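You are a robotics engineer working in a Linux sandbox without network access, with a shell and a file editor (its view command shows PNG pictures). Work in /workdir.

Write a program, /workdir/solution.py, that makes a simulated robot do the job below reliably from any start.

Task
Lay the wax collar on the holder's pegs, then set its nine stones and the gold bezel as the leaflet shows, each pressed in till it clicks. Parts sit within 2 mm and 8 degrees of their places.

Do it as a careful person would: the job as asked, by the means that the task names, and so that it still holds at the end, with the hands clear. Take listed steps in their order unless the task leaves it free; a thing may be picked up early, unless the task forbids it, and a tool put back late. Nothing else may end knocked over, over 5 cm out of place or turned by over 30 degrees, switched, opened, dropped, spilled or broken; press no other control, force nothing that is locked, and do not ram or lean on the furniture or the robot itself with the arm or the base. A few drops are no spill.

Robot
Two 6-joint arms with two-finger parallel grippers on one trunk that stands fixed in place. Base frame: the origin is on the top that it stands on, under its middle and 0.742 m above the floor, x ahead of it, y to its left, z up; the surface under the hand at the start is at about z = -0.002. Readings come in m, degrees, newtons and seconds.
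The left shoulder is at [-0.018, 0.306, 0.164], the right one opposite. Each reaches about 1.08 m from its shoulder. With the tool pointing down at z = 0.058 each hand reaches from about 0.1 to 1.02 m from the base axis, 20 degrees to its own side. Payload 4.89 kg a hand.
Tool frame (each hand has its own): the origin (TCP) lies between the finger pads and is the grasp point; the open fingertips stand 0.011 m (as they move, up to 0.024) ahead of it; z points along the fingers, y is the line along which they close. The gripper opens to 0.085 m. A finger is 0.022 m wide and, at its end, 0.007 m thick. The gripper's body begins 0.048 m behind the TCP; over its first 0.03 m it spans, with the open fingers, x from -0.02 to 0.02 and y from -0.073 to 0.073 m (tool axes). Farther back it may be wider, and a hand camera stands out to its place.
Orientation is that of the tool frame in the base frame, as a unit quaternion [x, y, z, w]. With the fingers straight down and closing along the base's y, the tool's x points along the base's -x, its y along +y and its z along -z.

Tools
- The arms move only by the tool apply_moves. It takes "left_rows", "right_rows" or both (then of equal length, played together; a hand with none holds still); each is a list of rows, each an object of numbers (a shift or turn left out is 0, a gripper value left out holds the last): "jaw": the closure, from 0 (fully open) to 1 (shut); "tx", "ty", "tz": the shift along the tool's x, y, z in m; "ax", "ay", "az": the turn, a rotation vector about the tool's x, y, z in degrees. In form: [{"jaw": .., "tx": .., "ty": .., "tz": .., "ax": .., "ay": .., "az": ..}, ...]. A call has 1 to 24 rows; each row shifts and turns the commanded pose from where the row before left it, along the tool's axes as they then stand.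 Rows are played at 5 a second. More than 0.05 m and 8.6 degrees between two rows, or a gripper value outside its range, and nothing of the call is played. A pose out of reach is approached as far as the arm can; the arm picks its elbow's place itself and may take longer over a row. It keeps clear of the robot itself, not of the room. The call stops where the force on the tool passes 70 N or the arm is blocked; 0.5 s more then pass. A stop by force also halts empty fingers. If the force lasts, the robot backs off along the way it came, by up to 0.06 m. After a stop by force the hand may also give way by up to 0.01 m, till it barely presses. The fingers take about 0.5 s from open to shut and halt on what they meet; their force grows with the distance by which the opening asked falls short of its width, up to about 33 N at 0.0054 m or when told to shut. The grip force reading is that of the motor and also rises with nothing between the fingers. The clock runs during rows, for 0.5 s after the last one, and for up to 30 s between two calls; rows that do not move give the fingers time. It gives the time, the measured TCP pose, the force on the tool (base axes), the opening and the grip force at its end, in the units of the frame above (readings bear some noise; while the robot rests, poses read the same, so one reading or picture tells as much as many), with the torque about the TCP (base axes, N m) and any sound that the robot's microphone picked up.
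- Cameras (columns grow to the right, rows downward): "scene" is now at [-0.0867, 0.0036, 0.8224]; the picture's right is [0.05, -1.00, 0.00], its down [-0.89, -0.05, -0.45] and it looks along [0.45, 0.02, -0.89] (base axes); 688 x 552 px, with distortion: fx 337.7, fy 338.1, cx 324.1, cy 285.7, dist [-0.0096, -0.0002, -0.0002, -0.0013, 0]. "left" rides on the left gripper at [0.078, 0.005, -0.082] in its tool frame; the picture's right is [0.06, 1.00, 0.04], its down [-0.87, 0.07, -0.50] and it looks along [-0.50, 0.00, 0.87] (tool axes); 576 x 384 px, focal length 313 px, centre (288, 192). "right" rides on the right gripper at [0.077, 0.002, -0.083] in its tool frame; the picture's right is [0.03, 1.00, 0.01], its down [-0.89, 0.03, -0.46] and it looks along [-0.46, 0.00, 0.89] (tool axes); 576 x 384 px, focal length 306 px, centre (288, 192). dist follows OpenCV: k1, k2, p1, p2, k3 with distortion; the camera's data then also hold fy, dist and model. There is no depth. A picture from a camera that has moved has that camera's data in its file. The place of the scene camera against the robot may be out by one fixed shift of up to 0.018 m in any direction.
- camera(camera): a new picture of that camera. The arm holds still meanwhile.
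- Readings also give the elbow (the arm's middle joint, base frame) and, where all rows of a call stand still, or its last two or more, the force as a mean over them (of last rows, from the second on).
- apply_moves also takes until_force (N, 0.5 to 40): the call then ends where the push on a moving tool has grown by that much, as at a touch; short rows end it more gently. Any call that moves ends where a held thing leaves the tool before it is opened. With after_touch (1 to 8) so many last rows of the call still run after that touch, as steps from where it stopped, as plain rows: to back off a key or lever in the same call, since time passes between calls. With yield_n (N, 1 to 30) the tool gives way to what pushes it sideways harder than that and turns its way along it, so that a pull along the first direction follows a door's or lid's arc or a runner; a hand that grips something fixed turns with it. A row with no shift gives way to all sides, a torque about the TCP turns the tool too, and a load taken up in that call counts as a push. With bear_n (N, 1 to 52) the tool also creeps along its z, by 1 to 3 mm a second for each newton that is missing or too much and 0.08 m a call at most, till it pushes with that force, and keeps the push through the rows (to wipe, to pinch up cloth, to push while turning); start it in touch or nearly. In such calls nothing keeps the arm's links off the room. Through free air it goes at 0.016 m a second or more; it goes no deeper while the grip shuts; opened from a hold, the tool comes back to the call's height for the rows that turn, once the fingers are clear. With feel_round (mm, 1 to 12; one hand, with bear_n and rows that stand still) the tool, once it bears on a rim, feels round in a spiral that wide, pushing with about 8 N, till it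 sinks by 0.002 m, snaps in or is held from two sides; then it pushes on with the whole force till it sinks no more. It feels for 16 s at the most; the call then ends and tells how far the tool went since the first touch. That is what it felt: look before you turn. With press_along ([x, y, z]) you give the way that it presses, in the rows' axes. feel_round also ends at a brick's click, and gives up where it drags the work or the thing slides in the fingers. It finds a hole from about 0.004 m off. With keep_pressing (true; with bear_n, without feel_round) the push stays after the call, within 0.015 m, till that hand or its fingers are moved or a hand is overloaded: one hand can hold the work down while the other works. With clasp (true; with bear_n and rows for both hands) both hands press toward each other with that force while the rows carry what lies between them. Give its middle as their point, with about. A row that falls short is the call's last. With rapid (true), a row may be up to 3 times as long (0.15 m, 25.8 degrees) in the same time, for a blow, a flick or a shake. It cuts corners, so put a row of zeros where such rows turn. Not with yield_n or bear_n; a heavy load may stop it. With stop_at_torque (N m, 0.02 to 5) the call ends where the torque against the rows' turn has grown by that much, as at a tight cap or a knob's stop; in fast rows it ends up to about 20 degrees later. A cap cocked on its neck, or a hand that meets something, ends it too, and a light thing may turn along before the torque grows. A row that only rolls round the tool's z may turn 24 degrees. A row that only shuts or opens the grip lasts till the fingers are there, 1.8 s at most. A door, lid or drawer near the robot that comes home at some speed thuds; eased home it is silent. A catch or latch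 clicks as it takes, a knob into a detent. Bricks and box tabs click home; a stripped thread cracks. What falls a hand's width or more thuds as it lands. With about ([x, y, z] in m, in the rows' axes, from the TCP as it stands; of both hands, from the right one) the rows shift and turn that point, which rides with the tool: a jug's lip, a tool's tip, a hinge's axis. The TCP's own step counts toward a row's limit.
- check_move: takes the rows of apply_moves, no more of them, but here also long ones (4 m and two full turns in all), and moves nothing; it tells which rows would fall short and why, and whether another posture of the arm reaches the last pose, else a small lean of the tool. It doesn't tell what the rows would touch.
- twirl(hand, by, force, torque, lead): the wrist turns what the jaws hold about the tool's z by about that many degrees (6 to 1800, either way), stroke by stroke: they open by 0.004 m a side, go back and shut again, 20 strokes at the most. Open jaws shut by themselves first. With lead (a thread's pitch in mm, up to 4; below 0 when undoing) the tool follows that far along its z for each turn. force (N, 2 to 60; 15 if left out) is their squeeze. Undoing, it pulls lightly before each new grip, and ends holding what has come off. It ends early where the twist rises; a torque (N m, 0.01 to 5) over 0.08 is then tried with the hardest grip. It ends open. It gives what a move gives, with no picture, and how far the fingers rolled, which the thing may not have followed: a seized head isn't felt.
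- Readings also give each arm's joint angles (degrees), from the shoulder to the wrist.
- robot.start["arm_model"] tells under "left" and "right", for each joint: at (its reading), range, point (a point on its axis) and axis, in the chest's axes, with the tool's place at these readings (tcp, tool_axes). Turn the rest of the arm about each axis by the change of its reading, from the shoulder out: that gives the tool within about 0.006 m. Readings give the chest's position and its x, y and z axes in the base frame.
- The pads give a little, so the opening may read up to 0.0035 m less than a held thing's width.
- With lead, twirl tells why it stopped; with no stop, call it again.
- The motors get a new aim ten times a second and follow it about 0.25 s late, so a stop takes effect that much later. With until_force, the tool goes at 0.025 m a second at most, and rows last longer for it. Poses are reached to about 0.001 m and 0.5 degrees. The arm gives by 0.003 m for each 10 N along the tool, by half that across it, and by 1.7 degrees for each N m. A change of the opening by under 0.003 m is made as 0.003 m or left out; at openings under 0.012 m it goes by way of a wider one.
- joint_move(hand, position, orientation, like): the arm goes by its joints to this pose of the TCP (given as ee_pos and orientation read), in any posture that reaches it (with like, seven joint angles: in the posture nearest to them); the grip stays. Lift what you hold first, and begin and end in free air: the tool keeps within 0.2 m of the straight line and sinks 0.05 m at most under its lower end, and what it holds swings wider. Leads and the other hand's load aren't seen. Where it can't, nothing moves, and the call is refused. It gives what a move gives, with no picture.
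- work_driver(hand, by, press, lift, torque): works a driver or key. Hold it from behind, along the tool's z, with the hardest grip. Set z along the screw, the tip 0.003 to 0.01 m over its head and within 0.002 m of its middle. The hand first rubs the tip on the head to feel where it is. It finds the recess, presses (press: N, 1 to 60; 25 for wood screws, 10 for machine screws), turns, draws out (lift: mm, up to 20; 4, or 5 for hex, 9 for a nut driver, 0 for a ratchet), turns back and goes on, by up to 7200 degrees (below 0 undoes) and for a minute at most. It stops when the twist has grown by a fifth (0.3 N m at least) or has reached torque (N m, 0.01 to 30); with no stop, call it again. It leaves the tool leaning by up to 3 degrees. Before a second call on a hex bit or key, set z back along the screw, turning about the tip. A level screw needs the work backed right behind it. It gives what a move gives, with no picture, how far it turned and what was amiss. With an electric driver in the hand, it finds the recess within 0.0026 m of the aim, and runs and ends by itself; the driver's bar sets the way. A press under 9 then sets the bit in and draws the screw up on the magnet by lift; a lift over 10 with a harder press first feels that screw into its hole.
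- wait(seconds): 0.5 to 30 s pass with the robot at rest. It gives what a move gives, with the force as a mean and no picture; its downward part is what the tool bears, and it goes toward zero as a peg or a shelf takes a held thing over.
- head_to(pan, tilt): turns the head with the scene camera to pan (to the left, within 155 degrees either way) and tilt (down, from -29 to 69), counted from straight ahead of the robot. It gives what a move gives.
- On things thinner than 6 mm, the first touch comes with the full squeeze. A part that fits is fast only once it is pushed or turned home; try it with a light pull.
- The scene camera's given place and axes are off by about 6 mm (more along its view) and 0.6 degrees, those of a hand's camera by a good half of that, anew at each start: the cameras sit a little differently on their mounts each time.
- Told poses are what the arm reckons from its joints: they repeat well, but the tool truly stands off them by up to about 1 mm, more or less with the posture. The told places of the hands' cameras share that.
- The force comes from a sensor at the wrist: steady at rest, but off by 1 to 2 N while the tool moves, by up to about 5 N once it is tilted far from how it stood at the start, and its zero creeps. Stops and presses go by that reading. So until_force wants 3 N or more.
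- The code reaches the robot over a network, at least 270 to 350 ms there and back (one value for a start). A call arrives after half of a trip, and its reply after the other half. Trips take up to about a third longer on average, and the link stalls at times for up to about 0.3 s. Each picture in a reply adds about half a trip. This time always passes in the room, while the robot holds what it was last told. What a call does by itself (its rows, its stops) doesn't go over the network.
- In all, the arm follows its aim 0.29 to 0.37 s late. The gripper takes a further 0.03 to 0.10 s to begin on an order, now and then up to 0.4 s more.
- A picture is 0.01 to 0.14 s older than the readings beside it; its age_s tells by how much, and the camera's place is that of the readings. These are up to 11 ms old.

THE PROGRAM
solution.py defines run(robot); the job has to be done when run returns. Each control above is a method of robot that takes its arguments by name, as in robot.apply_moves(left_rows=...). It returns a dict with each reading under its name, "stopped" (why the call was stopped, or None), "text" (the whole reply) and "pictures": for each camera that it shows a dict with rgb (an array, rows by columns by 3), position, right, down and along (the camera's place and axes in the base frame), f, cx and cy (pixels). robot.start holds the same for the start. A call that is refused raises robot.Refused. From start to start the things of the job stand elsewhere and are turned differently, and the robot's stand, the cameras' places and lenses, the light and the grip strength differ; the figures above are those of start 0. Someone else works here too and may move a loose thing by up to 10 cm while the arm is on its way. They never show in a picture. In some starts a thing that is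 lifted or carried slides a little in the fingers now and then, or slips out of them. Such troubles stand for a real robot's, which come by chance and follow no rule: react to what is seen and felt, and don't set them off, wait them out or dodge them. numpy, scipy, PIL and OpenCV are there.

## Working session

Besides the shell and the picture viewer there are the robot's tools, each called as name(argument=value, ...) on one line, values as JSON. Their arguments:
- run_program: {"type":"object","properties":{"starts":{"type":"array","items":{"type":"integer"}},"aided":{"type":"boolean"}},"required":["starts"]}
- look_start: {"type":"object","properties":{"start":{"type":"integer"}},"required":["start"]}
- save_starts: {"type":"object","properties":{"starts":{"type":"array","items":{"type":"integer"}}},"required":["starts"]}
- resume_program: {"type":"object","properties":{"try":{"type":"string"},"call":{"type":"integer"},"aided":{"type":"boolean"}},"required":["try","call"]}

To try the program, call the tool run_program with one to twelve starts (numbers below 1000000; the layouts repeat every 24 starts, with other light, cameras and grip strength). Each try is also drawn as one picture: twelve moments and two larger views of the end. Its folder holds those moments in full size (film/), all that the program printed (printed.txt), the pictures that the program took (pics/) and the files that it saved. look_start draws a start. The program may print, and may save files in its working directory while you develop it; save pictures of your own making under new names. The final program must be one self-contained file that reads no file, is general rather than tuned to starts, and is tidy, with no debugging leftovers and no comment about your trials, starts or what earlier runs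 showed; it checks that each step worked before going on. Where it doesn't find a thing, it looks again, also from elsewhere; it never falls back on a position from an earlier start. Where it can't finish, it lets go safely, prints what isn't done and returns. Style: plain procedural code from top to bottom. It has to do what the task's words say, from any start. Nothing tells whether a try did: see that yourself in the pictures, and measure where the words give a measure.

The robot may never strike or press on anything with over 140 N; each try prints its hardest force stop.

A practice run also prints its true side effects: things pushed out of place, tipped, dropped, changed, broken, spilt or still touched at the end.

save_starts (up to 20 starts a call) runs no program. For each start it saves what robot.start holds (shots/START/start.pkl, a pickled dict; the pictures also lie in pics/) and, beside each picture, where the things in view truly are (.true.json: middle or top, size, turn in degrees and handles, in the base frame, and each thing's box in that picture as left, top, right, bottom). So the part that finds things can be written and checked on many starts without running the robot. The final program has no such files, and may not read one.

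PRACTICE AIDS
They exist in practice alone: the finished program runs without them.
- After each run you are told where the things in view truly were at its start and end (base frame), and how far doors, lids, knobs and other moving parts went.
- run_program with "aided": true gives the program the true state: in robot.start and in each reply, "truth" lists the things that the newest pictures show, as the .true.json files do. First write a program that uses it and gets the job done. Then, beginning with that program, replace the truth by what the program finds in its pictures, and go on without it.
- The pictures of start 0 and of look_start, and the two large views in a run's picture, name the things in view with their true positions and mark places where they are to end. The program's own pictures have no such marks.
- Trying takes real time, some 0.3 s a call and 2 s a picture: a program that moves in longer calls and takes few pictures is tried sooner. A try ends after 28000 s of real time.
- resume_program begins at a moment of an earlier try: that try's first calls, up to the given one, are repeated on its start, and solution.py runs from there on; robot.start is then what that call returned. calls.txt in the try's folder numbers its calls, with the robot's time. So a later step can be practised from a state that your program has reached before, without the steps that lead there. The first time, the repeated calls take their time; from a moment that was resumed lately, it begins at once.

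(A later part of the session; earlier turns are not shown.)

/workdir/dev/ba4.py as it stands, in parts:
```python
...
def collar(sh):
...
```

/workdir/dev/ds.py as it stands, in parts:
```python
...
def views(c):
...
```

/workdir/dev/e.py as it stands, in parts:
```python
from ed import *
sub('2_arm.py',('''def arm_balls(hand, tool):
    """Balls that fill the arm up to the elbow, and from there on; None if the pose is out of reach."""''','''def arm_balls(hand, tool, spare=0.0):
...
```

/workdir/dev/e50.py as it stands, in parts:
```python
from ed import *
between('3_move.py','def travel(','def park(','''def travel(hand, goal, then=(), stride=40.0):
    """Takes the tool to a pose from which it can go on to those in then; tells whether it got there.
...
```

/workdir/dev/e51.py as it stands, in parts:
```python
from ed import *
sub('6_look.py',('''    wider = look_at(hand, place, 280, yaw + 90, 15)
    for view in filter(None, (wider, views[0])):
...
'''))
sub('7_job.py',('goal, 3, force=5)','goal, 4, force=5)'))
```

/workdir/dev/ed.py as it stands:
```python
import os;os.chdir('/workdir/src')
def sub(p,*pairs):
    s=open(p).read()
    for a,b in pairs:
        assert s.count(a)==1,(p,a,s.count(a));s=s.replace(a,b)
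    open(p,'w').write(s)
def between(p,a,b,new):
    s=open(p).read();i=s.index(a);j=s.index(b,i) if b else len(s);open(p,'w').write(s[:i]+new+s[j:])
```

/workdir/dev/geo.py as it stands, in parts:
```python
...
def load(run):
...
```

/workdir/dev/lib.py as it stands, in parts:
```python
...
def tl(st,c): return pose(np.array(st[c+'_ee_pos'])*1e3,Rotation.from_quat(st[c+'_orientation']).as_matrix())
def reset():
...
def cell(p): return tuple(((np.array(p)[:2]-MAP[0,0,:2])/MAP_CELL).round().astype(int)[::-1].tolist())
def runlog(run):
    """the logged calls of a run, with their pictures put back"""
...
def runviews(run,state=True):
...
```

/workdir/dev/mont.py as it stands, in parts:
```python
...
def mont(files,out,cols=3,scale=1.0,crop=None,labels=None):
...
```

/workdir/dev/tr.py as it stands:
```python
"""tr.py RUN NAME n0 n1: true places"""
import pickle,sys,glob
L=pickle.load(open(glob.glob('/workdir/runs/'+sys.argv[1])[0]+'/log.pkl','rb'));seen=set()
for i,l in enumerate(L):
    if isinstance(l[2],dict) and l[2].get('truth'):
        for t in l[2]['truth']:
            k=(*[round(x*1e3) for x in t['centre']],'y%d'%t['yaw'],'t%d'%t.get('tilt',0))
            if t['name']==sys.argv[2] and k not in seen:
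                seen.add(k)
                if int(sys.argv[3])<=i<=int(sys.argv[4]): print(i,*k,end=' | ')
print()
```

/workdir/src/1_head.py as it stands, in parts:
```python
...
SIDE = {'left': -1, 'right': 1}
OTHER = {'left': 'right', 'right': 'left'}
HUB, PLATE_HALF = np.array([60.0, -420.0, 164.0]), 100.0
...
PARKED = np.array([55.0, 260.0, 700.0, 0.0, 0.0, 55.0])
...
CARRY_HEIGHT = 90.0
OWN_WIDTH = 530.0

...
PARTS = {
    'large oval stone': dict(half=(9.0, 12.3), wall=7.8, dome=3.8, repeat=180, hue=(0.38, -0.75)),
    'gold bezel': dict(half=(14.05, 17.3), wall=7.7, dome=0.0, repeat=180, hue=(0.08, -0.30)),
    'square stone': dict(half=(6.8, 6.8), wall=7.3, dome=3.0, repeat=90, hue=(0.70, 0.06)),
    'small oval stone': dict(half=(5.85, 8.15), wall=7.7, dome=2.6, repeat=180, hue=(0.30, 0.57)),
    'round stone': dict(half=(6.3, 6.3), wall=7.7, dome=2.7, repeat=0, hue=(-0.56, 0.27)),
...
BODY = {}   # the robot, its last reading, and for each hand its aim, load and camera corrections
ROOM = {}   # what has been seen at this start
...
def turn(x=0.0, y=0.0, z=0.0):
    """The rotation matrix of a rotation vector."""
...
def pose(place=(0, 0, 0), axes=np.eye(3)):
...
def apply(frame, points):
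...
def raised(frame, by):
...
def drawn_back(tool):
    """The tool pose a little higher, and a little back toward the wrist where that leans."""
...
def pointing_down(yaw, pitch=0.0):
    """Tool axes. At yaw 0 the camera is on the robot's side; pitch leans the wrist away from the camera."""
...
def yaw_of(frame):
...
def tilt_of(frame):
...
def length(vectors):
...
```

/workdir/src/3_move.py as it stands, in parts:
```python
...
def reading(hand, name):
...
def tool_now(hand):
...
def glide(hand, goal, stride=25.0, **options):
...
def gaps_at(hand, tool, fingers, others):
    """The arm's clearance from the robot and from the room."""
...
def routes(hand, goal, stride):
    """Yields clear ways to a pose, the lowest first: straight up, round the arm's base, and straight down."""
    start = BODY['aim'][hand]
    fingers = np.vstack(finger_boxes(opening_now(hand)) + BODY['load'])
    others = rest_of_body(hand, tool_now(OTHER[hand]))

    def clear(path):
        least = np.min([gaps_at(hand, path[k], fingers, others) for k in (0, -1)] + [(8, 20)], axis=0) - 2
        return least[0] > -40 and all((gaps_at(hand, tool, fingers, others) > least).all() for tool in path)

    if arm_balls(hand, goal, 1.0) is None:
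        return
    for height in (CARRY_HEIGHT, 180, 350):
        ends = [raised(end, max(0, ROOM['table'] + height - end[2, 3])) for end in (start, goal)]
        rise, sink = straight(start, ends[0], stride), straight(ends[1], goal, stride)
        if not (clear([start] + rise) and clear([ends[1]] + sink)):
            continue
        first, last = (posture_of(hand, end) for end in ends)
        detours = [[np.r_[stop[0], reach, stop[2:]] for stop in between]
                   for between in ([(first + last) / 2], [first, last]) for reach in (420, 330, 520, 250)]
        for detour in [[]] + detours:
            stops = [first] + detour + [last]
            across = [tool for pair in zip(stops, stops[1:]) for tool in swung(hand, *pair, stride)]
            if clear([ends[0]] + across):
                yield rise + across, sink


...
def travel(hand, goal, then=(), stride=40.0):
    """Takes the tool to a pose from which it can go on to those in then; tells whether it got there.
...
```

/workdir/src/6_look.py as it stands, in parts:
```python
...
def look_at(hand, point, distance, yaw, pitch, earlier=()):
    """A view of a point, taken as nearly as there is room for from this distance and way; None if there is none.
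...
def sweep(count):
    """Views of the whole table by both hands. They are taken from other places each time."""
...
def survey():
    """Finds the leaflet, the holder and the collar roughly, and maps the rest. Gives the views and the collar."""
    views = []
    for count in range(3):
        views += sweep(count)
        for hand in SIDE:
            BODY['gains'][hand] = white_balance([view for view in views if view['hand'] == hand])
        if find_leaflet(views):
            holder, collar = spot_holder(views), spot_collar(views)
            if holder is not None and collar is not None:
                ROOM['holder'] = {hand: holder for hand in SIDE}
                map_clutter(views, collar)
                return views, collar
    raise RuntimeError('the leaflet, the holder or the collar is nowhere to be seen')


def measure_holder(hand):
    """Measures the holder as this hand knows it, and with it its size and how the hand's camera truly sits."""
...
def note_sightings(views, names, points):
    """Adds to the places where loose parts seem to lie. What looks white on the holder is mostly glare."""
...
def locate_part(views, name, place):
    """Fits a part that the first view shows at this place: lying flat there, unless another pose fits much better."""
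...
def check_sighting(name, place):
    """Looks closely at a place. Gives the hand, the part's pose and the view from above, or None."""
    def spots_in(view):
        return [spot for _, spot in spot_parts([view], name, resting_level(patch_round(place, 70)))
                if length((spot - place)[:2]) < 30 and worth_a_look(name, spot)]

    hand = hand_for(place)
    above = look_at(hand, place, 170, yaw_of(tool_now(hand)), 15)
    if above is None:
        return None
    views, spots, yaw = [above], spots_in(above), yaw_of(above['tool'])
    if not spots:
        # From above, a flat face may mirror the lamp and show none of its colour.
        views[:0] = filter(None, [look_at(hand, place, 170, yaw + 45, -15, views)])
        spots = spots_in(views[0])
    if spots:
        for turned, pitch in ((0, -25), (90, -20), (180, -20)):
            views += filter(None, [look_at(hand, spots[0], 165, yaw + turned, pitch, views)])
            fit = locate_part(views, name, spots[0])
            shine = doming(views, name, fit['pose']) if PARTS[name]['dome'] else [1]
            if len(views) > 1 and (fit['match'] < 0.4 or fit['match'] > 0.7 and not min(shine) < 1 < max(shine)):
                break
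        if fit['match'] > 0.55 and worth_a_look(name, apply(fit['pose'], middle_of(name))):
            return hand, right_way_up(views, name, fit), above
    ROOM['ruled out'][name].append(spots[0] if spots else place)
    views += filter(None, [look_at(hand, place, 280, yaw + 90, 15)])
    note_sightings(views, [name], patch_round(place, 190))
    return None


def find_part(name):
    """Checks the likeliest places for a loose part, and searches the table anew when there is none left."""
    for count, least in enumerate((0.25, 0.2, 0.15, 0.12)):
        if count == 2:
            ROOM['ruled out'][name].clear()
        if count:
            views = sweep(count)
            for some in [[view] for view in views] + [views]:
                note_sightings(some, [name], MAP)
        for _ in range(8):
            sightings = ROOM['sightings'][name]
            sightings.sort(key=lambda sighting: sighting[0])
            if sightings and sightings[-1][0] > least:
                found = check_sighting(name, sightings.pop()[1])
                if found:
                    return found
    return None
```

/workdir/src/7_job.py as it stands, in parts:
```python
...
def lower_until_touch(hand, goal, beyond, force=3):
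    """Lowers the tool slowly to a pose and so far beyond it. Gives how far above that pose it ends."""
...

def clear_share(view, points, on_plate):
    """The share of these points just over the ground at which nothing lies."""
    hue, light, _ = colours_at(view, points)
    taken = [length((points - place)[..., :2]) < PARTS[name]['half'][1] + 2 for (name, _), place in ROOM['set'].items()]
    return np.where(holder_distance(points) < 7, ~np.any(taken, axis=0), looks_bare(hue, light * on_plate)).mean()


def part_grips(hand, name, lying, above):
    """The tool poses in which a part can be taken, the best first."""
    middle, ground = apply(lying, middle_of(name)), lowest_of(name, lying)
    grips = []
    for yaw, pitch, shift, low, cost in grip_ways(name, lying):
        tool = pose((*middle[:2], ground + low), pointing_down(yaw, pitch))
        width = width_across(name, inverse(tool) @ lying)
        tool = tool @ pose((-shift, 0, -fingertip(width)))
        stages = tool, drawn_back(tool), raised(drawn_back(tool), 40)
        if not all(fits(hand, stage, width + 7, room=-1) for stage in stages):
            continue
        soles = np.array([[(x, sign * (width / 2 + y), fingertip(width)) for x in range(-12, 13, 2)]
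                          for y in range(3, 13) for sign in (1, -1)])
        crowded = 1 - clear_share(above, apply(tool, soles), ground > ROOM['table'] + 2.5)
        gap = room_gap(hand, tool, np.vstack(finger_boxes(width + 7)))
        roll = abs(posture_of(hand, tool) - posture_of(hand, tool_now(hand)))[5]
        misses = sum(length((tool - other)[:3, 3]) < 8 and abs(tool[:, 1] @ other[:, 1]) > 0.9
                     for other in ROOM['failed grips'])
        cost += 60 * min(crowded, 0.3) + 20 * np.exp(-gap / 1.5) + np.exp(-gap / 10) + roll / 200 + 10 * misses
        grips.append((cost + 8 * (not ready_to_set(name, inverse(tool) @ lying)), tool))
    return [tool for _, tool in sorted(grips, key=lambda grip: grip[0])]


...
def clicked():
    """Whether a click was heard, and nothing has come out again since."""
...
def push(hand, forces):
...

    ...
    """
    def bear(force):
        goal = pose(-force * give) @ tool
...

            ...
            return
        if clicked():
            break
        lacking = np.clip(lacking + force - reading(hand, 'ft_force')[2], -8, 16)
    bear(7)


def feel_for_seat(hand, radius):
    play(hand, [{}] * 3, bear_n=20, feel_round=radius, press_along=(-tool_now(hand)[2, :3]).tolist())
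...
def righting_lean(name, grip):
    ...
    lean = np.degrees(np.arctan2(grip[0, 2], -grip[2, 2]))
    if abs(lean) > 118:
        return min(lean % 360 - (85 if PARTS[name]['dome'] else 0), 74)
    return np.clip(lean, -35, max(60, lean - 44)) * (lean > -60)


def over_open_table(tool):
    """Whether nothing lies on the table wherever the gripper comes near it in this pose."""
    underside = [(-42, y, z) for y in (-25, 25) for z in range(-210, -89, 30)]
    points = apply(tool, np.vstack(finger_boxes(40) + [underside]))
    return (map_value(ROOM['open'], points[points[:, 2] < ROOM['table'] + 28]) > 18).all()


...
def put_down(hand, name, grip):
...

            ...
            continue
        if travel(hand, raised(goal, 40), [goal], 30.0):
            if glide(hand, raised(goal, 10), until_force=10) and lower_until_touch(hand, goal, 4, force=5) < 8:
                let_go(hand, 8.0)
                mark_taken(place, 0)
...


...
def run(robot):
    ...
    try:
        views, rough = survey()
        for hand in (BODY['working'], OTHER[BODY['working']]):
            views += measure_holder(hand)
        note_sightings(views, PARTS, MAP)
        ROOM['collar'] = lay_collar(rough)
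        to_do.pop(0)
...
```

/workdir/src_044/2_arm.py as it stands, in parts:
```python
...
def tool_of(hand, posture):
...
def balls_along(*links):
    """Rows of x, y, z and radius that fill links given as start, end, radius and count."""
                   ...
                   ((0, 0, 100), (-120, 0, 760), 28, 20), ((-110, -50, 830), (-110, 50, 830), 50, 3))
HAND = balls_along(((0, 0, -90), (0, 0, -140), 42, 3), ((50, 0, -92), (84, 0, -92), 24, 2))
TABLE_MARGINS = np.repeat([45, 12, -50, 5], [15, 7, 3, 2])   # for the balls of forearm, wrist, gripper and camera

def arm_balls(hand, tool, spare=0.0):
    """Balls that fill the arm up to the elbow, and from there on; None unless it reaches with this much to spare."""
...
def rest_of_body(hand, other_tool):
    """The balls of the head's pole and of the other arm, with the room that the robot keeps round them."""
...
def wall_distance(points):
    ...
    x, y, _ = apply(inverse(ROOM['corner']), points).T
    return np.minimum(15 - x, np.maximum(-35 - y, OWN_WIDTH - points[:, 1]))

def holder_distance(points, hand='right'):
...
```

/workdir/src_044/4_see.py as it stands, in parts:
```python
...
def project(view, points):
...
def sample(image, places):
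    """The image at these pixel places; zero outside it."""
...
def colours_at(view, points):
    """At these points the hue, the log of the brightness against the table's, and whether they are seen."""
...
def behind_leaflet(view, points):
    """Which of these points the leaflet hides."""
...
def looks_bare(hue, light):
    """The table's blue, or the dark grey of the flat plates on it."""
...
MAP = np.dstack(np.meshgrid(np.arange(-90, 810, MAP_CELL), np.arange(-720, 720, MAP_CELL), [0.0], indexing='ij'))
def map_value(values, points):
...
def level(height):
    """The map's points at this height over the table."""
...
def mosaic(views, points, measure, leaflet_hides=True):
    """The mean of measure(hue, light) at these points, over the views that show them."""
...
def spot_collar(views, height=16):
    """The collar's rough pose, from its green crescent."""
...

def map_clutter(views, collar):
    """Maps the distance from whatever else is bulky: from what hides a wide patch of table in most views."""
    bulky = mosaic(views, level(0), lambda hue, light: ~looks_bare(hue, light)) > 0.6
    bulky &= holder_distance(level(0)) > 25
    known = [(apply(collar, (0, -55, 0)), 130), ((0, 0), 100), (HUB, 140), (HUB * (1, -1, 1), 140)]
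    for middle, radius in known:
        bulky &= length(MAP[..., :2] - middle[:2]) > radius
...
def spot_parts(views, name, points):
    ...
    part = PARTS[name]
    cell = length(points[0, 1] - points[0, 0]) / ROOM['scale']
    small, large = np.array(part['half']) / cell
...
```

View /workdir/view/a.png

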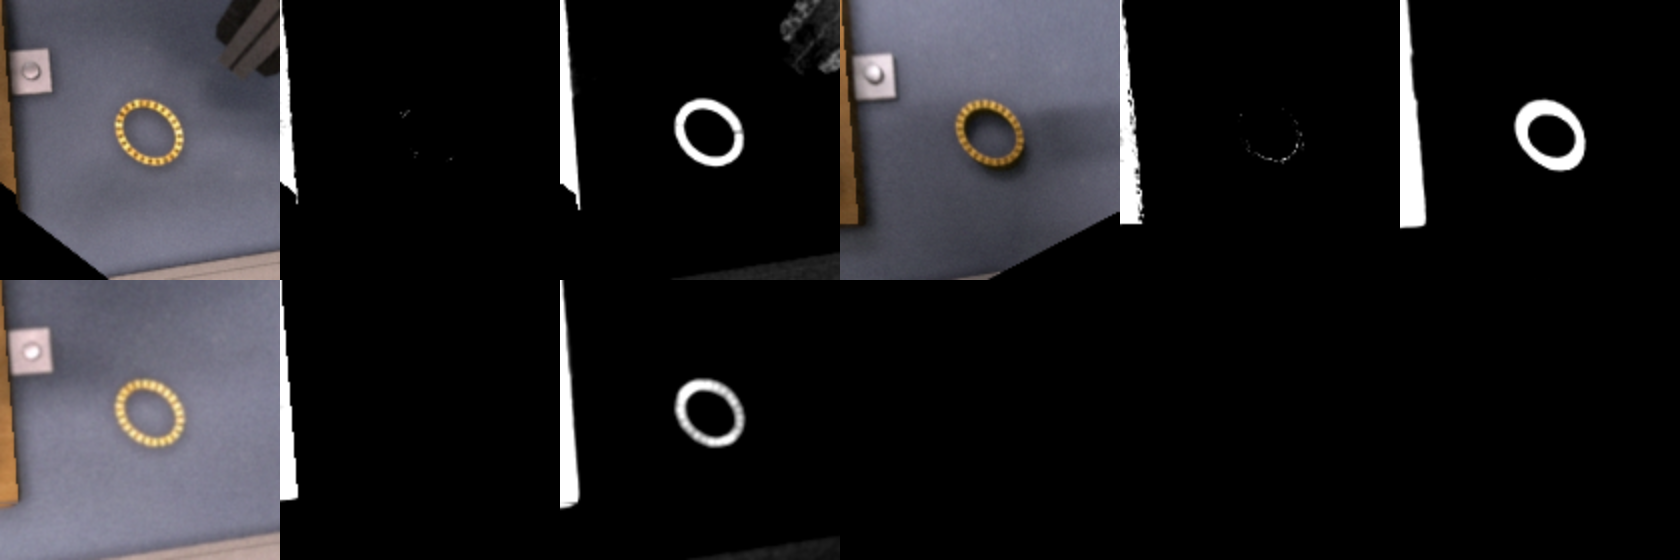

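```bash
cd /workdir/dev && cat > e52.py <<'E'
from ed import *
sub('4_see.py',('''cell = length(points[0, 1] - points[0, 0]) / ROOM['scale']''','''cell = (points[0, 1, 1] - points[0, 0, 1]) / ROOM['scale']'''),
('''def map_clutter(views, collar):
    """Maps the distance from whatever else is bulky: from what hides a wide patch of table in most views."""
    bulky = mosaic(views, level(0), lambda hue, light: ~looks_bare(hue, light)) > 0.6
    bulky &= holder_distance(level(0)) > 25
    known = [(apply(collar, (0, -55, 0)), 130), ((0, 0), 100), (HUB, 140), (HUB * (1, -1, 1), 140)]
''','''def map_clutter(views):
    """Maps the distance from whatever else may be bulky: from wide patches of table that are hidden or unseen."""
    bulky = mosaic(views, level(0), lambda hue, light: ~looks_bare(hue, light)) > 0.6
    bulky |= mosaic(views, level(0), lambda hue, light: 1, False) == 0
    bulky &= holder_distance(level(0)) > 25
    known = [(ROOM['collar rest'], 130), ((0, 0), 100), (HUB, 140), (HUB * (1, -1, 1), 140)]
'''))
sub('6_look.py',('''                ROOM['holder'] = {hand: holder for hand in SIDE}
                map_clutter(views, collar)
                return views, collar
''','''                ROOM['holder'] = {hand: holder for hand in SIDE}
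                ROOM['collar rest'], ROOM['survey'] = apply(collar, (0, -55, 0)), views
                map_clutter(views)
                return collar
'''),
('''and maps the rest. Gives the views and the collar."""''','''and maps the rest. Gives the collar's pose."""'''),
('''            views = sweep(count)
            for some''','''            views = sweep(count)
            map_clutter(ROOM['survey'] + views)
            for some'''),
('''    if spots:
        for turned, pitch in ((0, -25), (90, -20), (180, -20)):
            views += filter(None, [look_at(hand, spots[0], 165, yaw + turned, pitch, views)])
            fit = locate_part(views, name, spots[0])
''','''    if spots:
        fit = dict(match=0.0)
        for turned, pitch in ((0, -25), (90, -20), (180, -20)):
            views += filter(None, [look_at(hand, spots[0], 165, yaw + turned, pitch, views)])
            newest = locate_part(views, name, spots[0])
            fit = newest if newest['match'] >= min(fit['match'], 0.6) or fit['match'] < 0.6 else fit
'''))
sub('6_look.py',('''fit = newest if newest['match'] >= min(fit['match'], 0.6) or fit['match'] < 0.6 else fit''','''fit = fit if newest['match'] < 0.6 < fit['match'] else newest'''))
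sub('7_job.py',('''        views, rough = survey()
        for hand in (BODY['working'], OTHER[BODY['working']]):
            views += measure_holder(hand)
        note_sightings(views, PARTS, MAP)
''','''        rough, first = survey(), BODY['working']
        note_sightings(ROOM['survey'] + measure_holder(first) + measure_holder(OTHER[first]), PARTS, MAP)
'''),
('''    if abs(lean) > 118:
        return min(lean % 360 - (85 if PARTS[name]['dome'] else 0), 74)
    return np.clip(lean, -35, max(60, lean - 44)) * (lean > -60)
''','''    if abs(lean) > 118:
        return min(lean % 360 - 85, 68) if PARTS[name]['dome'] else 74
    return np.clip(lean, -35, 60 if lean < 100 else 68) * (lean > -60)
'''),
('''    underside = [(-42, y, z) for y in (-25, 25) for z in range(-210, -89, 30)]
''','''    underside = [(-50, y, z) for y in (-25, 25) for z in range(-200, -79, 30)]
'''),
('''        if travel(hand, raised(goal, 40), [goal], 30.0):
            if glide(hand, raised(goal, 10), until_force=10) and lower_until_touch(hand, goal, 4, force=5) < 8:
''','''        lowest = raised(goal, max(-4, ROOM['table'] - (apply(goal, HAND[:, :3])[:, 2] - HAND[:, 3]).min()))
        if travel(hand, raised(goal, 40), [goal], 30.0):
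            if glide(hand, raised(lowest, 14), until_force=8) and lower_until_touch(hand, lowest, 0) < 12:
'''),
('''def clear_share(view, points, on_plate):
    """The share of these points just over the ground at which nothing lies."""
    hue, light, _ = colours_at(view, points)
    taken = [length((points - place)[..., :2]) < PARTS[name]['half'][1] + 2 for (name, _), place in ROOM['set'].items()]
    return np.where(holder_distance(points) < 7, ~np.any(taken, axis=0), looks_bare(hue, light * on_plate)).mean()
''','''def crowding(view, points, on_plate):
    """A cost that grows with the share of these points over the ground at which something lies or is set."""
    hue, light, _ = colours_at(view, points)
    taken = [length((points - place)[..., :2]) < PARTS[name]['half'][1] + 2 for (name, _), place in ROOM['set'].items()]
    strewn = (holder_distance(points) > 7) & ~looks_bare(hue, light * on_plate)
    return 60 * min(strewn.mean(), 0.3) + 250 * np.any(taken, axis=0).mean()
'''),
('''        crowded = 1 - clear_share(above, apply(tool, soles), ground > ROOM['table'] + 2.5)
''','''        cost += crowding(above, apply(tool, soles), ground > ROOM['table'] + 2.5)
'''),
('''cost += 60 * min(crowded, 0.3) + 20 * np.exp''','''cost += 20 * np.exp'''))
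sub('2_arm.py',('''HAND = balls_along(((0, 0, -90), (0, 0, -140), 42, 3), ((50, 0, -92), (84, 0, -92), 24, 2))
TABLE_MARGINS = np.repeat([45, 12, -50, 5], [15, 7, 3, 2])''','''HAND = balls_along(((0, 0, -90), (0, 0, -140), 42, 3), ((-38, -15, -93), (-38, 15, -93), 19, 2),
                   ((50, 0, -92), (84, 0, -92), 24, 2))
TABLE_MARGINS = np.repeat([45, 12, -50, 5], [15, 7, 5, 2])'''),
('np.maximum(-35 - y,','np.maximum(-50 - y,'))
sub('3_move.py',('''    def clear(path):
        least = np.min([gaps_at(hand, path[k], fingers, others) for k in (0, -1)] + [(8, 20)], axis=0) - 2
        return least[0] > -40 and all((gaps_at(hand, tool, fingers, others) > least).all() for tool in path)
''','''    def clear(path):
        least = np.min([gaps_at(hand, path[k], fingers, others) for k in (0, -1)] + [(8, 20)], axis=0)
        return all((gaps_at(hand, tool, fingers, others) > np.maximum(least, floor) - 2).all() for tool in path)
'''),
('''    others = rest_of_body(hand, tool_now(OTHER[hand]))

    def clear''','''    others = rest_of_body(hand, tool_now(OTHER[hand]))
    floor = -38, min(8, *(gaps_at(hand, end, fingers, others)[1] for end in (start, goal)))

    def clear'''))
E
python e52.py && cat > m7.py <<'E'
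from lib import *
D=pickle.load(open('/tmp/surv.pkl','rb'));ims=[]
u,lo=arm_balls('left',tool_of('left',PARKED));print('parked max y',(np.vstack([u,lo])[:,1]+np.vstack([u,lo])[:,3]).max())
for k,(run,V,T,R,B) in D.items():
    reset();ROOM.update(R);BODY.update(B);old=ROOM['clutter'];ROOM['collar rest']=apply(spot_collar(V),(0,-55,0));map_clutter(V)
    print(k,[(t['name'][:6],int(map_value(ROOM['clutter'],np.array(t['centre'])*1e3))) for t in T if t['size'][2]>.04 and t['name']!='leaflet' and abs(t['centre'][1])<.8],
      'parts',[min(int(map_value(m,np.array(t['centre'])*1e3)) for t in T if t['size'][0]<.04 and abs(t['centre'][1])<.7) for m in (old,ROOM['clutter'])],'wall y at x=30: %.0f'%(ROOM['corner'][1,3]+np.tan(np.radians(yaw_of(ROOM['corner'])))*(30-ROOM['corner'][0,3])-50))
    if k in (15,12,13,5,6,23):
        tot=0;cnt=0
        for v in V:
            P=level(0);pl=project(v,P);seen=(sample(v['free'],pl)>.99)&~behind_leaflet(v,P);tot=tot+sample(v['rgb'],pl)*seen[...,None];cnt=cnt+seen
        im=(tot/np.maximum(cnt,1)[...,None])[...,::-1].astype(np.uint8).copy();im[ROOM['clutter']<0,2]=220
        for t in T: cv2.circle(im,cell(np.array(t['centre'])*1e3),int(max(t['size'][:2])*250)+2 if t['name']!='leaflet' else 3,(0,255,255),1)
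        ims.append(cv2.resize(im[::-1,::-1].copy(),None,fx=.7,fy=.7,interpolation=3))
mont(ims,'../view/a.png',3,1)
E
python m7.py
```

```text
parked max y 480.0
0 [('shella', -38), ('stone ', -28)] parts [68, 63] wall y at x=30: 612
1 [('shella', -38), ('stone ', -36)] parts [6, -186] wall y at x=30: 645
2 [('shella', -34), ('stone ', -54), ('talc j', -104)] parts [-200, -198] wall y at x=30: 679
3 [('shella', -32), ('stone ', -41)] parts [194, 188] wall y at x=30: 604
4 [('shella', -38), ('talc j', -116)] parts [106, 116] wall y at x=30: 723
5 [('stone ', -46)] parts [181, 175] wall y at x=30: 676
6 [('shella', -34), ('talc j', -102), ('stone ', -26)] parts [72, 70] wall y at x=30: 716
7 [('shella', -29), ('stone ', -38)] parts [156, 166] wall y at x=30: 713
8 [('shella', -37), ('stone ', -26)] parts [104, 113] wall y at x=30: 675
9 [('shella', -38), ('talc j', -96), ('stone ', -38)] parts [186, 182] wall y at x=30: 606
10 [('stone ', -42), ('shella', -38), ('talc j', -132)] parts [199, 196] wall y at x=30: 720
11 [('shella', -41), ('talc j', -146), ('stone ', -43)] parts [114, 116] wall y at x=30: 607
12 [('shella', -36), ('stone ', -18)] parts [216, 218] wall y at x=30: 603
13 [('shella', -36), ('stone ', -37)] parts [125, 121] wall y at x=30: 612
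14 [('shella', -35), ('stone ', -10)] parts [109, 113] wall y at x=30: 679
15 [('shella', -38), ('talc j', -77), ('stone ', -28)] parts [162, 120] wall y at x=30: 499
16 [('shella', -31), ('talc j', -132), ('stone ', -17)] parts [140, 138] wall y at x=30: 608
17 [('shella', -40), ('talc j', -166), ('stone ', -32)] parts [174, 179] wall y at x=30: 628
18 [('shella', -39), ('stone ', -24)] parts [148, 150] wall y at x=30: 662
19 [('shella', -38), ('talc j', -127), ('stone ', -34)] parts [110, 111] wall y at x=30: 593
20 [('shella', -34), ('stone ', -29)] parts [236, 236] wall y at x=30: 621
21 [('shella', -38), ('stone ', -45)] parts [154, 152] wall y at x=30: 687
22 [('shella', -37), ('stone ', -32)] parts [210, 220] wall y at x=30: 526
23 [('shella', -34), ('stone ', -60)] parts [169, 162] wall y at x=30: 729
```

View /workdir/view/a.png

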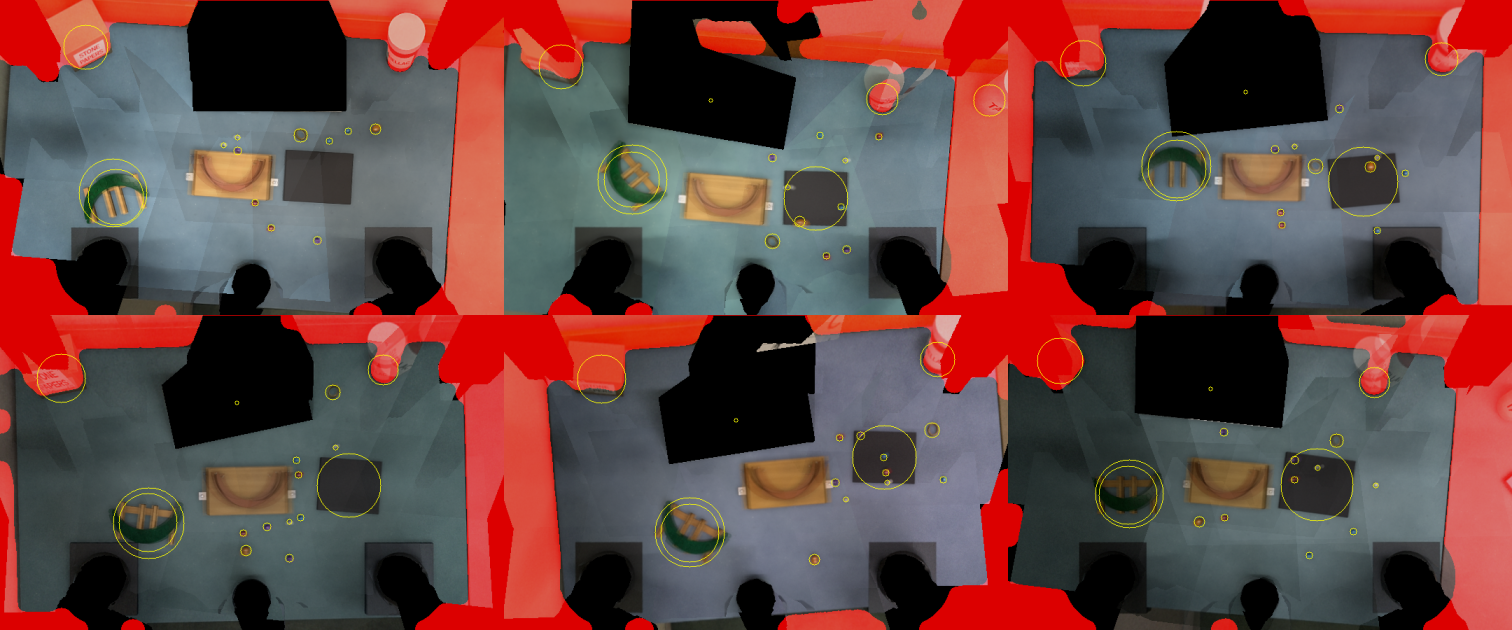

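```bash
cd /workdir/dev && cat > m8.py <<'E'
from lib import *
D=pickle.load(open('/tmp/surv.pkl','rb'))
for k in (1,2): print([(t['name'],t['centre']) for t in D[k][2] if t['size'][0]<.04 and abs(t['centre'][1])<.7 and 'stone' not in t['name']])
for yaw in (0,35,-35):
  for x, y, z, pitch in ((340, 150, 260, 3), (420, 350, 340, 8), (340, 330, 250, 35), (290, 130, 250, 38)):
    b=arm_balls('left',pose((x,y,z),pointing_down(-yaw,pitch)));b=np.vstack(b) if b else None
    print(yaw,x,y,None if b is None else (b[:,1]+b[:,3]).max().round(),end=' | ')
  print()
for run in ('045_start111','045_start135','043_start142'):
    L=pickle.load(open(f'../runs/{run}/log.pkl','rb'));Y=[]
    for k,l in enumerate(L):
        if l[0]=='apply_moves' and 'left_rows' in l[1]:
            b=arm_balls('left',tl(l[2],'left'))
            if b: b=np.vstack(b);Y.append((round((b[:,1]+b[:,3]).max()),k))
    print(run,sorted(Y)[-8:])
E
python m8.py
```

```text
[('beaded bezel', [0.403, -0.355, 0.001]), ('wooden block', [0.401, -0.699, 0.003])]
[('beaded bezel', [0.109, 0.048, 0.003]), ('wooden block', [0.365, -0.689, 0.005])]
0 340 150 495.0 | 0 420 350 512.0 | 0 340 330 500.0 | 0 290 130 480.0 | 
35 340 150 496.0 | 35 420 350 498.0 | 35 340 330 480.0 | 35 290 130 480.0 | 
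-35 340 150 496.0 | -35 420 350 524.0 | -35 340 330 556.0 | -35 290 130 480.0 | 
045_start111 [(501, 28), (512, 25), (519, 422), (520, 392), (523, 627), (525, 432), (528, 435), (528, 630)]
045_start135 [(511, 25), (515, 449), (517, 452), (517, 454), (519, 663), (524, 695), (527, 698), (529, 448)]
043_start142 [(480, 239), (480, 240), (480, 241), (480, 243), (491, 53), (495, 22), (500, 28), (511, 25)]
```

```bash
cd /workdir/dev && sed -i 's/OWN_WIDTH = 530.0/OWN_WIDTH = 525.0/' ../src/1_head.py && awk '$1>=86 && $1<=114' ../runs/045_start140/trace.txt | grep -v "doming\|spot_parts"| awk '!(/open_to/ && NR%2)' | cut -c1-170 | head -22; python tr.py 045_start140 "wax collar model" 0 130 | cut -c1-500;  awk '$1>=516 && $1<=534' ../runs/045_start140/trace.txt | grep -v "doming\|spot_parts"| cut -c1-200; python tr.py 045_start140 "large oval stone" 165 540 | cut -c1-500
```

```text
  86   fit_outline((view) collar_outline <171.0 252.1 4.9 y105.7 t6.0>) -> {pose:<171.2 252.0 4.8 y105.6 t6.0> scale:1.06 match:0.88}
  86   lower_until_touch(right <260.4 279.3 22.1 y105.7 t6.0> 2) -> 0.97
  86    glide(right <260.4 279.3 20.1 y105.7 t6.0> 1.50 until_force=3) -> False | <260.6 279.3 23.1 y105.7 t6.2> F[0.4, -0.2, 0.4] op47.3 g0.0  d): the force on the tool 
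  87   glide(right <260.5 279.5 24.1 y105.7 t6.1>) -> True | <260.5 279.4 24.2 y105.7 t6.2> F[0.1, 0.1, 0.0] op47.3 g0.1  
  88   grip_lightly(right 40.45) -> False
  88    open_to(right 40.45) -> None | <260.5 279.4 24.2 y105.7 t6.2> F[0.0, 0.2, -0.1] op40.5 g0.0  
  90    open_to(right 40.20) -> None | <260.4 279.4 24.1 y105.7 t6.1> F[0.1, 0.2, -0.1] op40.5 g0.1  
  92    open_to(right 39.95) -> None | <260.4 279.4 24.0 y105.7 t6.1> F[0.0, 0.0, 0.1] op40.5 g0.1  
  94    open_to(right 39.70) -> None | <260.4 279.4 24.0 y105.7 t6.1> F[-0.1, 0.1, 0.2] op39.2 g0.1  
  96    open_to(right 39.45) -> None | <260.4 279.4 23.9 y105.7 t6.1> F[-0.1, 0.0, 0.3] op39.2 g0.1  
  98    open_to(right 39.20) -> None | <260.4 279.4 23.8 y105.7 t6.1> F[0.1, 0.1, 0.2] op39.2 g0.1  
 100    open_to(right 38.95) -> None | <260.4 279.4 24.3 y105.7 t6.1> F[0.1, 0.0, 0.0] op39.2 g0.0  
 102    open_to(right 38.70) -> None | <260.4 279.4 24.3 y105.7 t6.1> F[0.1, 0.0, -0.1] op38.5 g0.1  
 104    open_to(right 38.45) -> None | <260.4 279.4 24.3 y105.7 t6.1> F[0.1, 0.1, 0.2] op38.5 g0.1  
 106    open_to(right 38.20) -> None | <260.4 279.4 24.2 y105.7 t6.1> F[-0.2, 0.1, 0.0] op38.5 g0.2  
 108    open_to(right 37.95) -> None | <260.4 279.4 24.4 y105.7 t6.1> F[-0.2, -0.2, 0.9] op37.6 g0.1  
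 110  open_to(right 52.40) -> None | <260.4 279.4 24.4 y105.7 t6.1> F[-0.1, -0.3, 0.1] op52.4 g0.0  
 111  glide(right <260.5 279.5 54.1 y105.7 t6.1> 8.00) -> True | <260.4 279.5 54.3 y105.7 t6.1> F[0.0, -0.2, 0.0] op52.4 g0.0  
 112  locate_collar(right <171.0 252.1 4.9 y105.7 t6.0>) -> <171.2 252.1 4.4 y105.3 t5.7>
 112   look_at(right [223.91, 266.99, 3.9] 200 35.74 -3) -> view
 112    open_to(right 0) -> None | <260.4 279.5 54.1 y105.7 t6.1> F[-0.2, -0.2, -0.3] op0.0 g21.5  
 113    travel(right <242.0 285.5 124.6 y35.7 t3.0>) -> True | <242.6 285.0 124.6 y35.8 t3.0> F[0.3, -0.6, -0.3] op0.0 g21.3  
0 229 268 2 y106 t6 | 94 229 268 3 y106 t7 | 96 229 268 3 y105 t6 | 97 229 268 2 y105 t6 | 102 230 268 3 y105 t6 | 103 230 268 2 y105 t6 | 108 230 268 3 y105 t7 | 
 516  put_in_seat(right small round stone 68.80 <-0.1 0.0 27.5 y74.9 t0.1>) -> True
 516   travel(right <323.4 -59.6 69.4 y-18.5 t0.1>) -> True | <323.4 -59.5 70.4 y-18.5 t0.6> F[-0.1, 0.1, 0.2] op11.7 g28.2  
 518   grip_as_seen(right small round stone <-0.1 0.0 27.5 y74.9 t0.1>) -> <-0.1 0.0 27.5 y74.9 t0.1>
 519    fit_outline((view) outline <323.8 -59.6 42.9 y-93.4 t0.5>) -> {pose:<323.3 -59.4 42.8 y-93.4 t0.5> scale:1.06 match:0.89}
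 519   glide(right <323.4 -59.6 58.4 y-18.5 t0.1> 8.00) -> True | <323.6 -59.3 58.0 y-18.5 t0.1> F[0.0, 0.2, 0.4] op11.7 g27.4  
 520   lower_until_touch(right <323.4 -59.6 51.4 y-18.5 t0.1> 3) -> 2.27
 520    glide(right <323.4 -59.6 48.4 y-18.5 t0.1> 1.50 until_force=3) -> False | <323.3 -58.8 53.7 y-18.5 t0.2> F[-0.6, 1.1, 1.0] op11.7 g27.3  d): the force on the tool changed by as much as 
 521   push(right (24 34)) -> None | <323.4 -59.5 51.9 y-18.5 t0.3> F[-0.7, 2.0, 0.6] op11.7 g28.0 pop 
 523  open_to(right 16.70) -> None | <323.2 -59.6 51.2 y-18.5 t0.3> F[0.0, 0.2, 0.2] op16.5 g0.1  
 524  glide(right <323.0 -59.0 81.2 y-18.5 t0.2> 8.00) -> True | <323.1 -59.6 81.5 y-18.5 t0.3> F[0.1, 0.2, -0.6] op16.5 g0.1  
 525  press_home(right small round stone 68.80) -> True
 525   open_to(right 0) -> None | <323.1 -59.6 81.5 y-18.5 t0.3> F[-0.1, 0.3, -0.4] op0.0 g23.1  
 526   travel(right <323.5 -59.7 67.7 y-18.5 t0.0>) -> True | <323.5 -60.3 68.0 y-18.5 t0.3> F[-0.1, 0.2, 0.1] op0.0 g22.2  
 528   lower_until_touch(right <323.5 -59.7 58.7 y-18.5 t0.0> 3) -> 1.01
 528    glide(right <323.5 -59.7 55.7 y-18.5 t0.0> 1.50 until_force=3) -> False | <323.6 -60.0 59.7 y-18.5 t0.2> F[-0.1, 0.1, 0.7] op0.0 g18.1  d): the force on the tool changed by as much as 
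 529   push(right (28 38)) -> None | <324.0 -60.4 58.7 y-18.4 t0.3> F[-1.3, 1.7, 3.2] op0.0 g22.3  
 531   glide(right <323.5 -59.7 83.7 y-18.5 t0.0> 8.00) -> True | <323.8 -60.7 83.3 y-18.5 t0.5> F[0.0, 0.5, -0.3] op0.0 g22.6  
 532 press_home(right large oval stone 0.00) -> True
 532  open_to(right 0) -> None | <323.8 -60.6 83.3 y-18.5 t0.5> F[0.0, 0.3, -0.4] op0.0 g22.6  
 533  travel(right <259.6 24.7 69.2 y-87.3 t0.0>) -> True | <259.9 24.5 69.9 y-87.2 t0.2> F[-0.2, 0.3, 0.1] op0.0 g22.9  
165 410 -68 18 y-88 t0 | 166 409 -68 18 y-88 t0 | 167 260 25 48 y-90 t0 | 169 260 25 36 y-90 t0 | 170 260 25 31 y-90 t0 | 171 260 25 30 y-89 t0 | 172 260 25 30 y-90 t0 | 240 260 25 31 y-89 t0 | 266 259 26 30 y-90 t0 | 492 261 26 30 y-90 t0 | 493 260 26 30 y-90 t0 | 
```

```bash
cd /workdir/dev && cat > m9.py <<'E'
from lib import *
import re
R=[]
for d in sorted(glob.glob('../runs/04[2-5]_*')):
    L=pickle.load(open(d+'/log.pkl','rb'));T=open(d+'/trace.txt').read().split('\n')
    for i,l in enumerate(T):
        m=re.match(r' *(\d+) +push\((\w+) \(24 34\)',l)
        if m:
            n=int(m[1]);h=m[2];e=int(T[i+1].split()[0])-1
            F=[L[k][2][h+'_ft_force'][2] for k in range(n-1,e+1)];dz=sum(r.get('tz',0) for r in L[e][1][h+'_rows'])*1e3
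            R.append((len(F),F[-2],F[-1],dz,'pop' in str(L[e][2].get('heard')),any('snap' in str(L[k][2].get('heard')) for k in range(n,e+1))))
R=np.array(R);print(len(R),'pops',R[R[:,4]>0])
for n in (3,4):
    r=R[(R[:,0]==n)&(R[:,5]>0)];print(n,len(r),[np.percentile(c,[0,5,50,95,100]) for c in (r[:,1],r[:,2],r[:,3]/(r[:,2]-r[:,1]))])
E
python m9.py
```

```text
289 pops [[  4.    30.7    0.6  -13.28   1.     1.  ]
 [  3.    23.3   10.2   -6.1    1.     1.  ]
 [  3.    13.4    0.6   -6.12   1.     1.  ]]
3 255 [array([12.7, 15.9, 18.4, 20.7, 23.3]), array([-0.6,  0.6,  3.3,  5.9, 10.2]), array([0.34, 0.37, 0.41, 0.48, 0.51])]
4 20 [array([26.8 , 27.46, 30.45, 32.7 , 32.7 ]), array([0.5 , 0.59, 3.  , 4.13, 4.7 ]), array([0.36, 0.36, 0.4 , 0.46, 0.51])]
```

```bash
cd /workdir/dev && cat > e53.py <<'E'
from ed import *
sub('7_job.py',('''        if clicked():
            break
        lacking = np.clip(lacking + force - reading(hand, 'ft_force')[2], -8, 16)
    bear(7)
''','''        lacking = np.clip(lacking + force - reading(hand, 'ft_force')[2], -8, 16)
        if clicked():
            break
    bear(2 + lacking)
'''))
E
python e53.py && python build.py x6.py && python - <<'E'
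exec(open('/workdir/dev/lib.py').read())
# offline smoke test of the planning parts
V={v['n']:v for v in runviews('045_start111')};L=runlog('045_start111');BODY['reading']=L[809][2]
P=pose((302.7,-39.7,35.2),turn(z=-89)@turn(y=32))
for g in part_grips('left','small oval stone',P,V[807])[:3]: print(g[:3,3],yaw_of(g).round(),tilt_of(g).round())
BODY['aim']={h:tool_now(h) for h in SIDE};BODY['load']=[]
print(len(list(islice(routes('left',drawn_back(g),40),4))))
E
```

```text
1701 lines
[303.47 -39.3   59.97] 76.0 180.0
[303.47 -39.3   59.97] -104.0 180.0
[304.44 -35.42  59.97] 76.0 180.0
4
```

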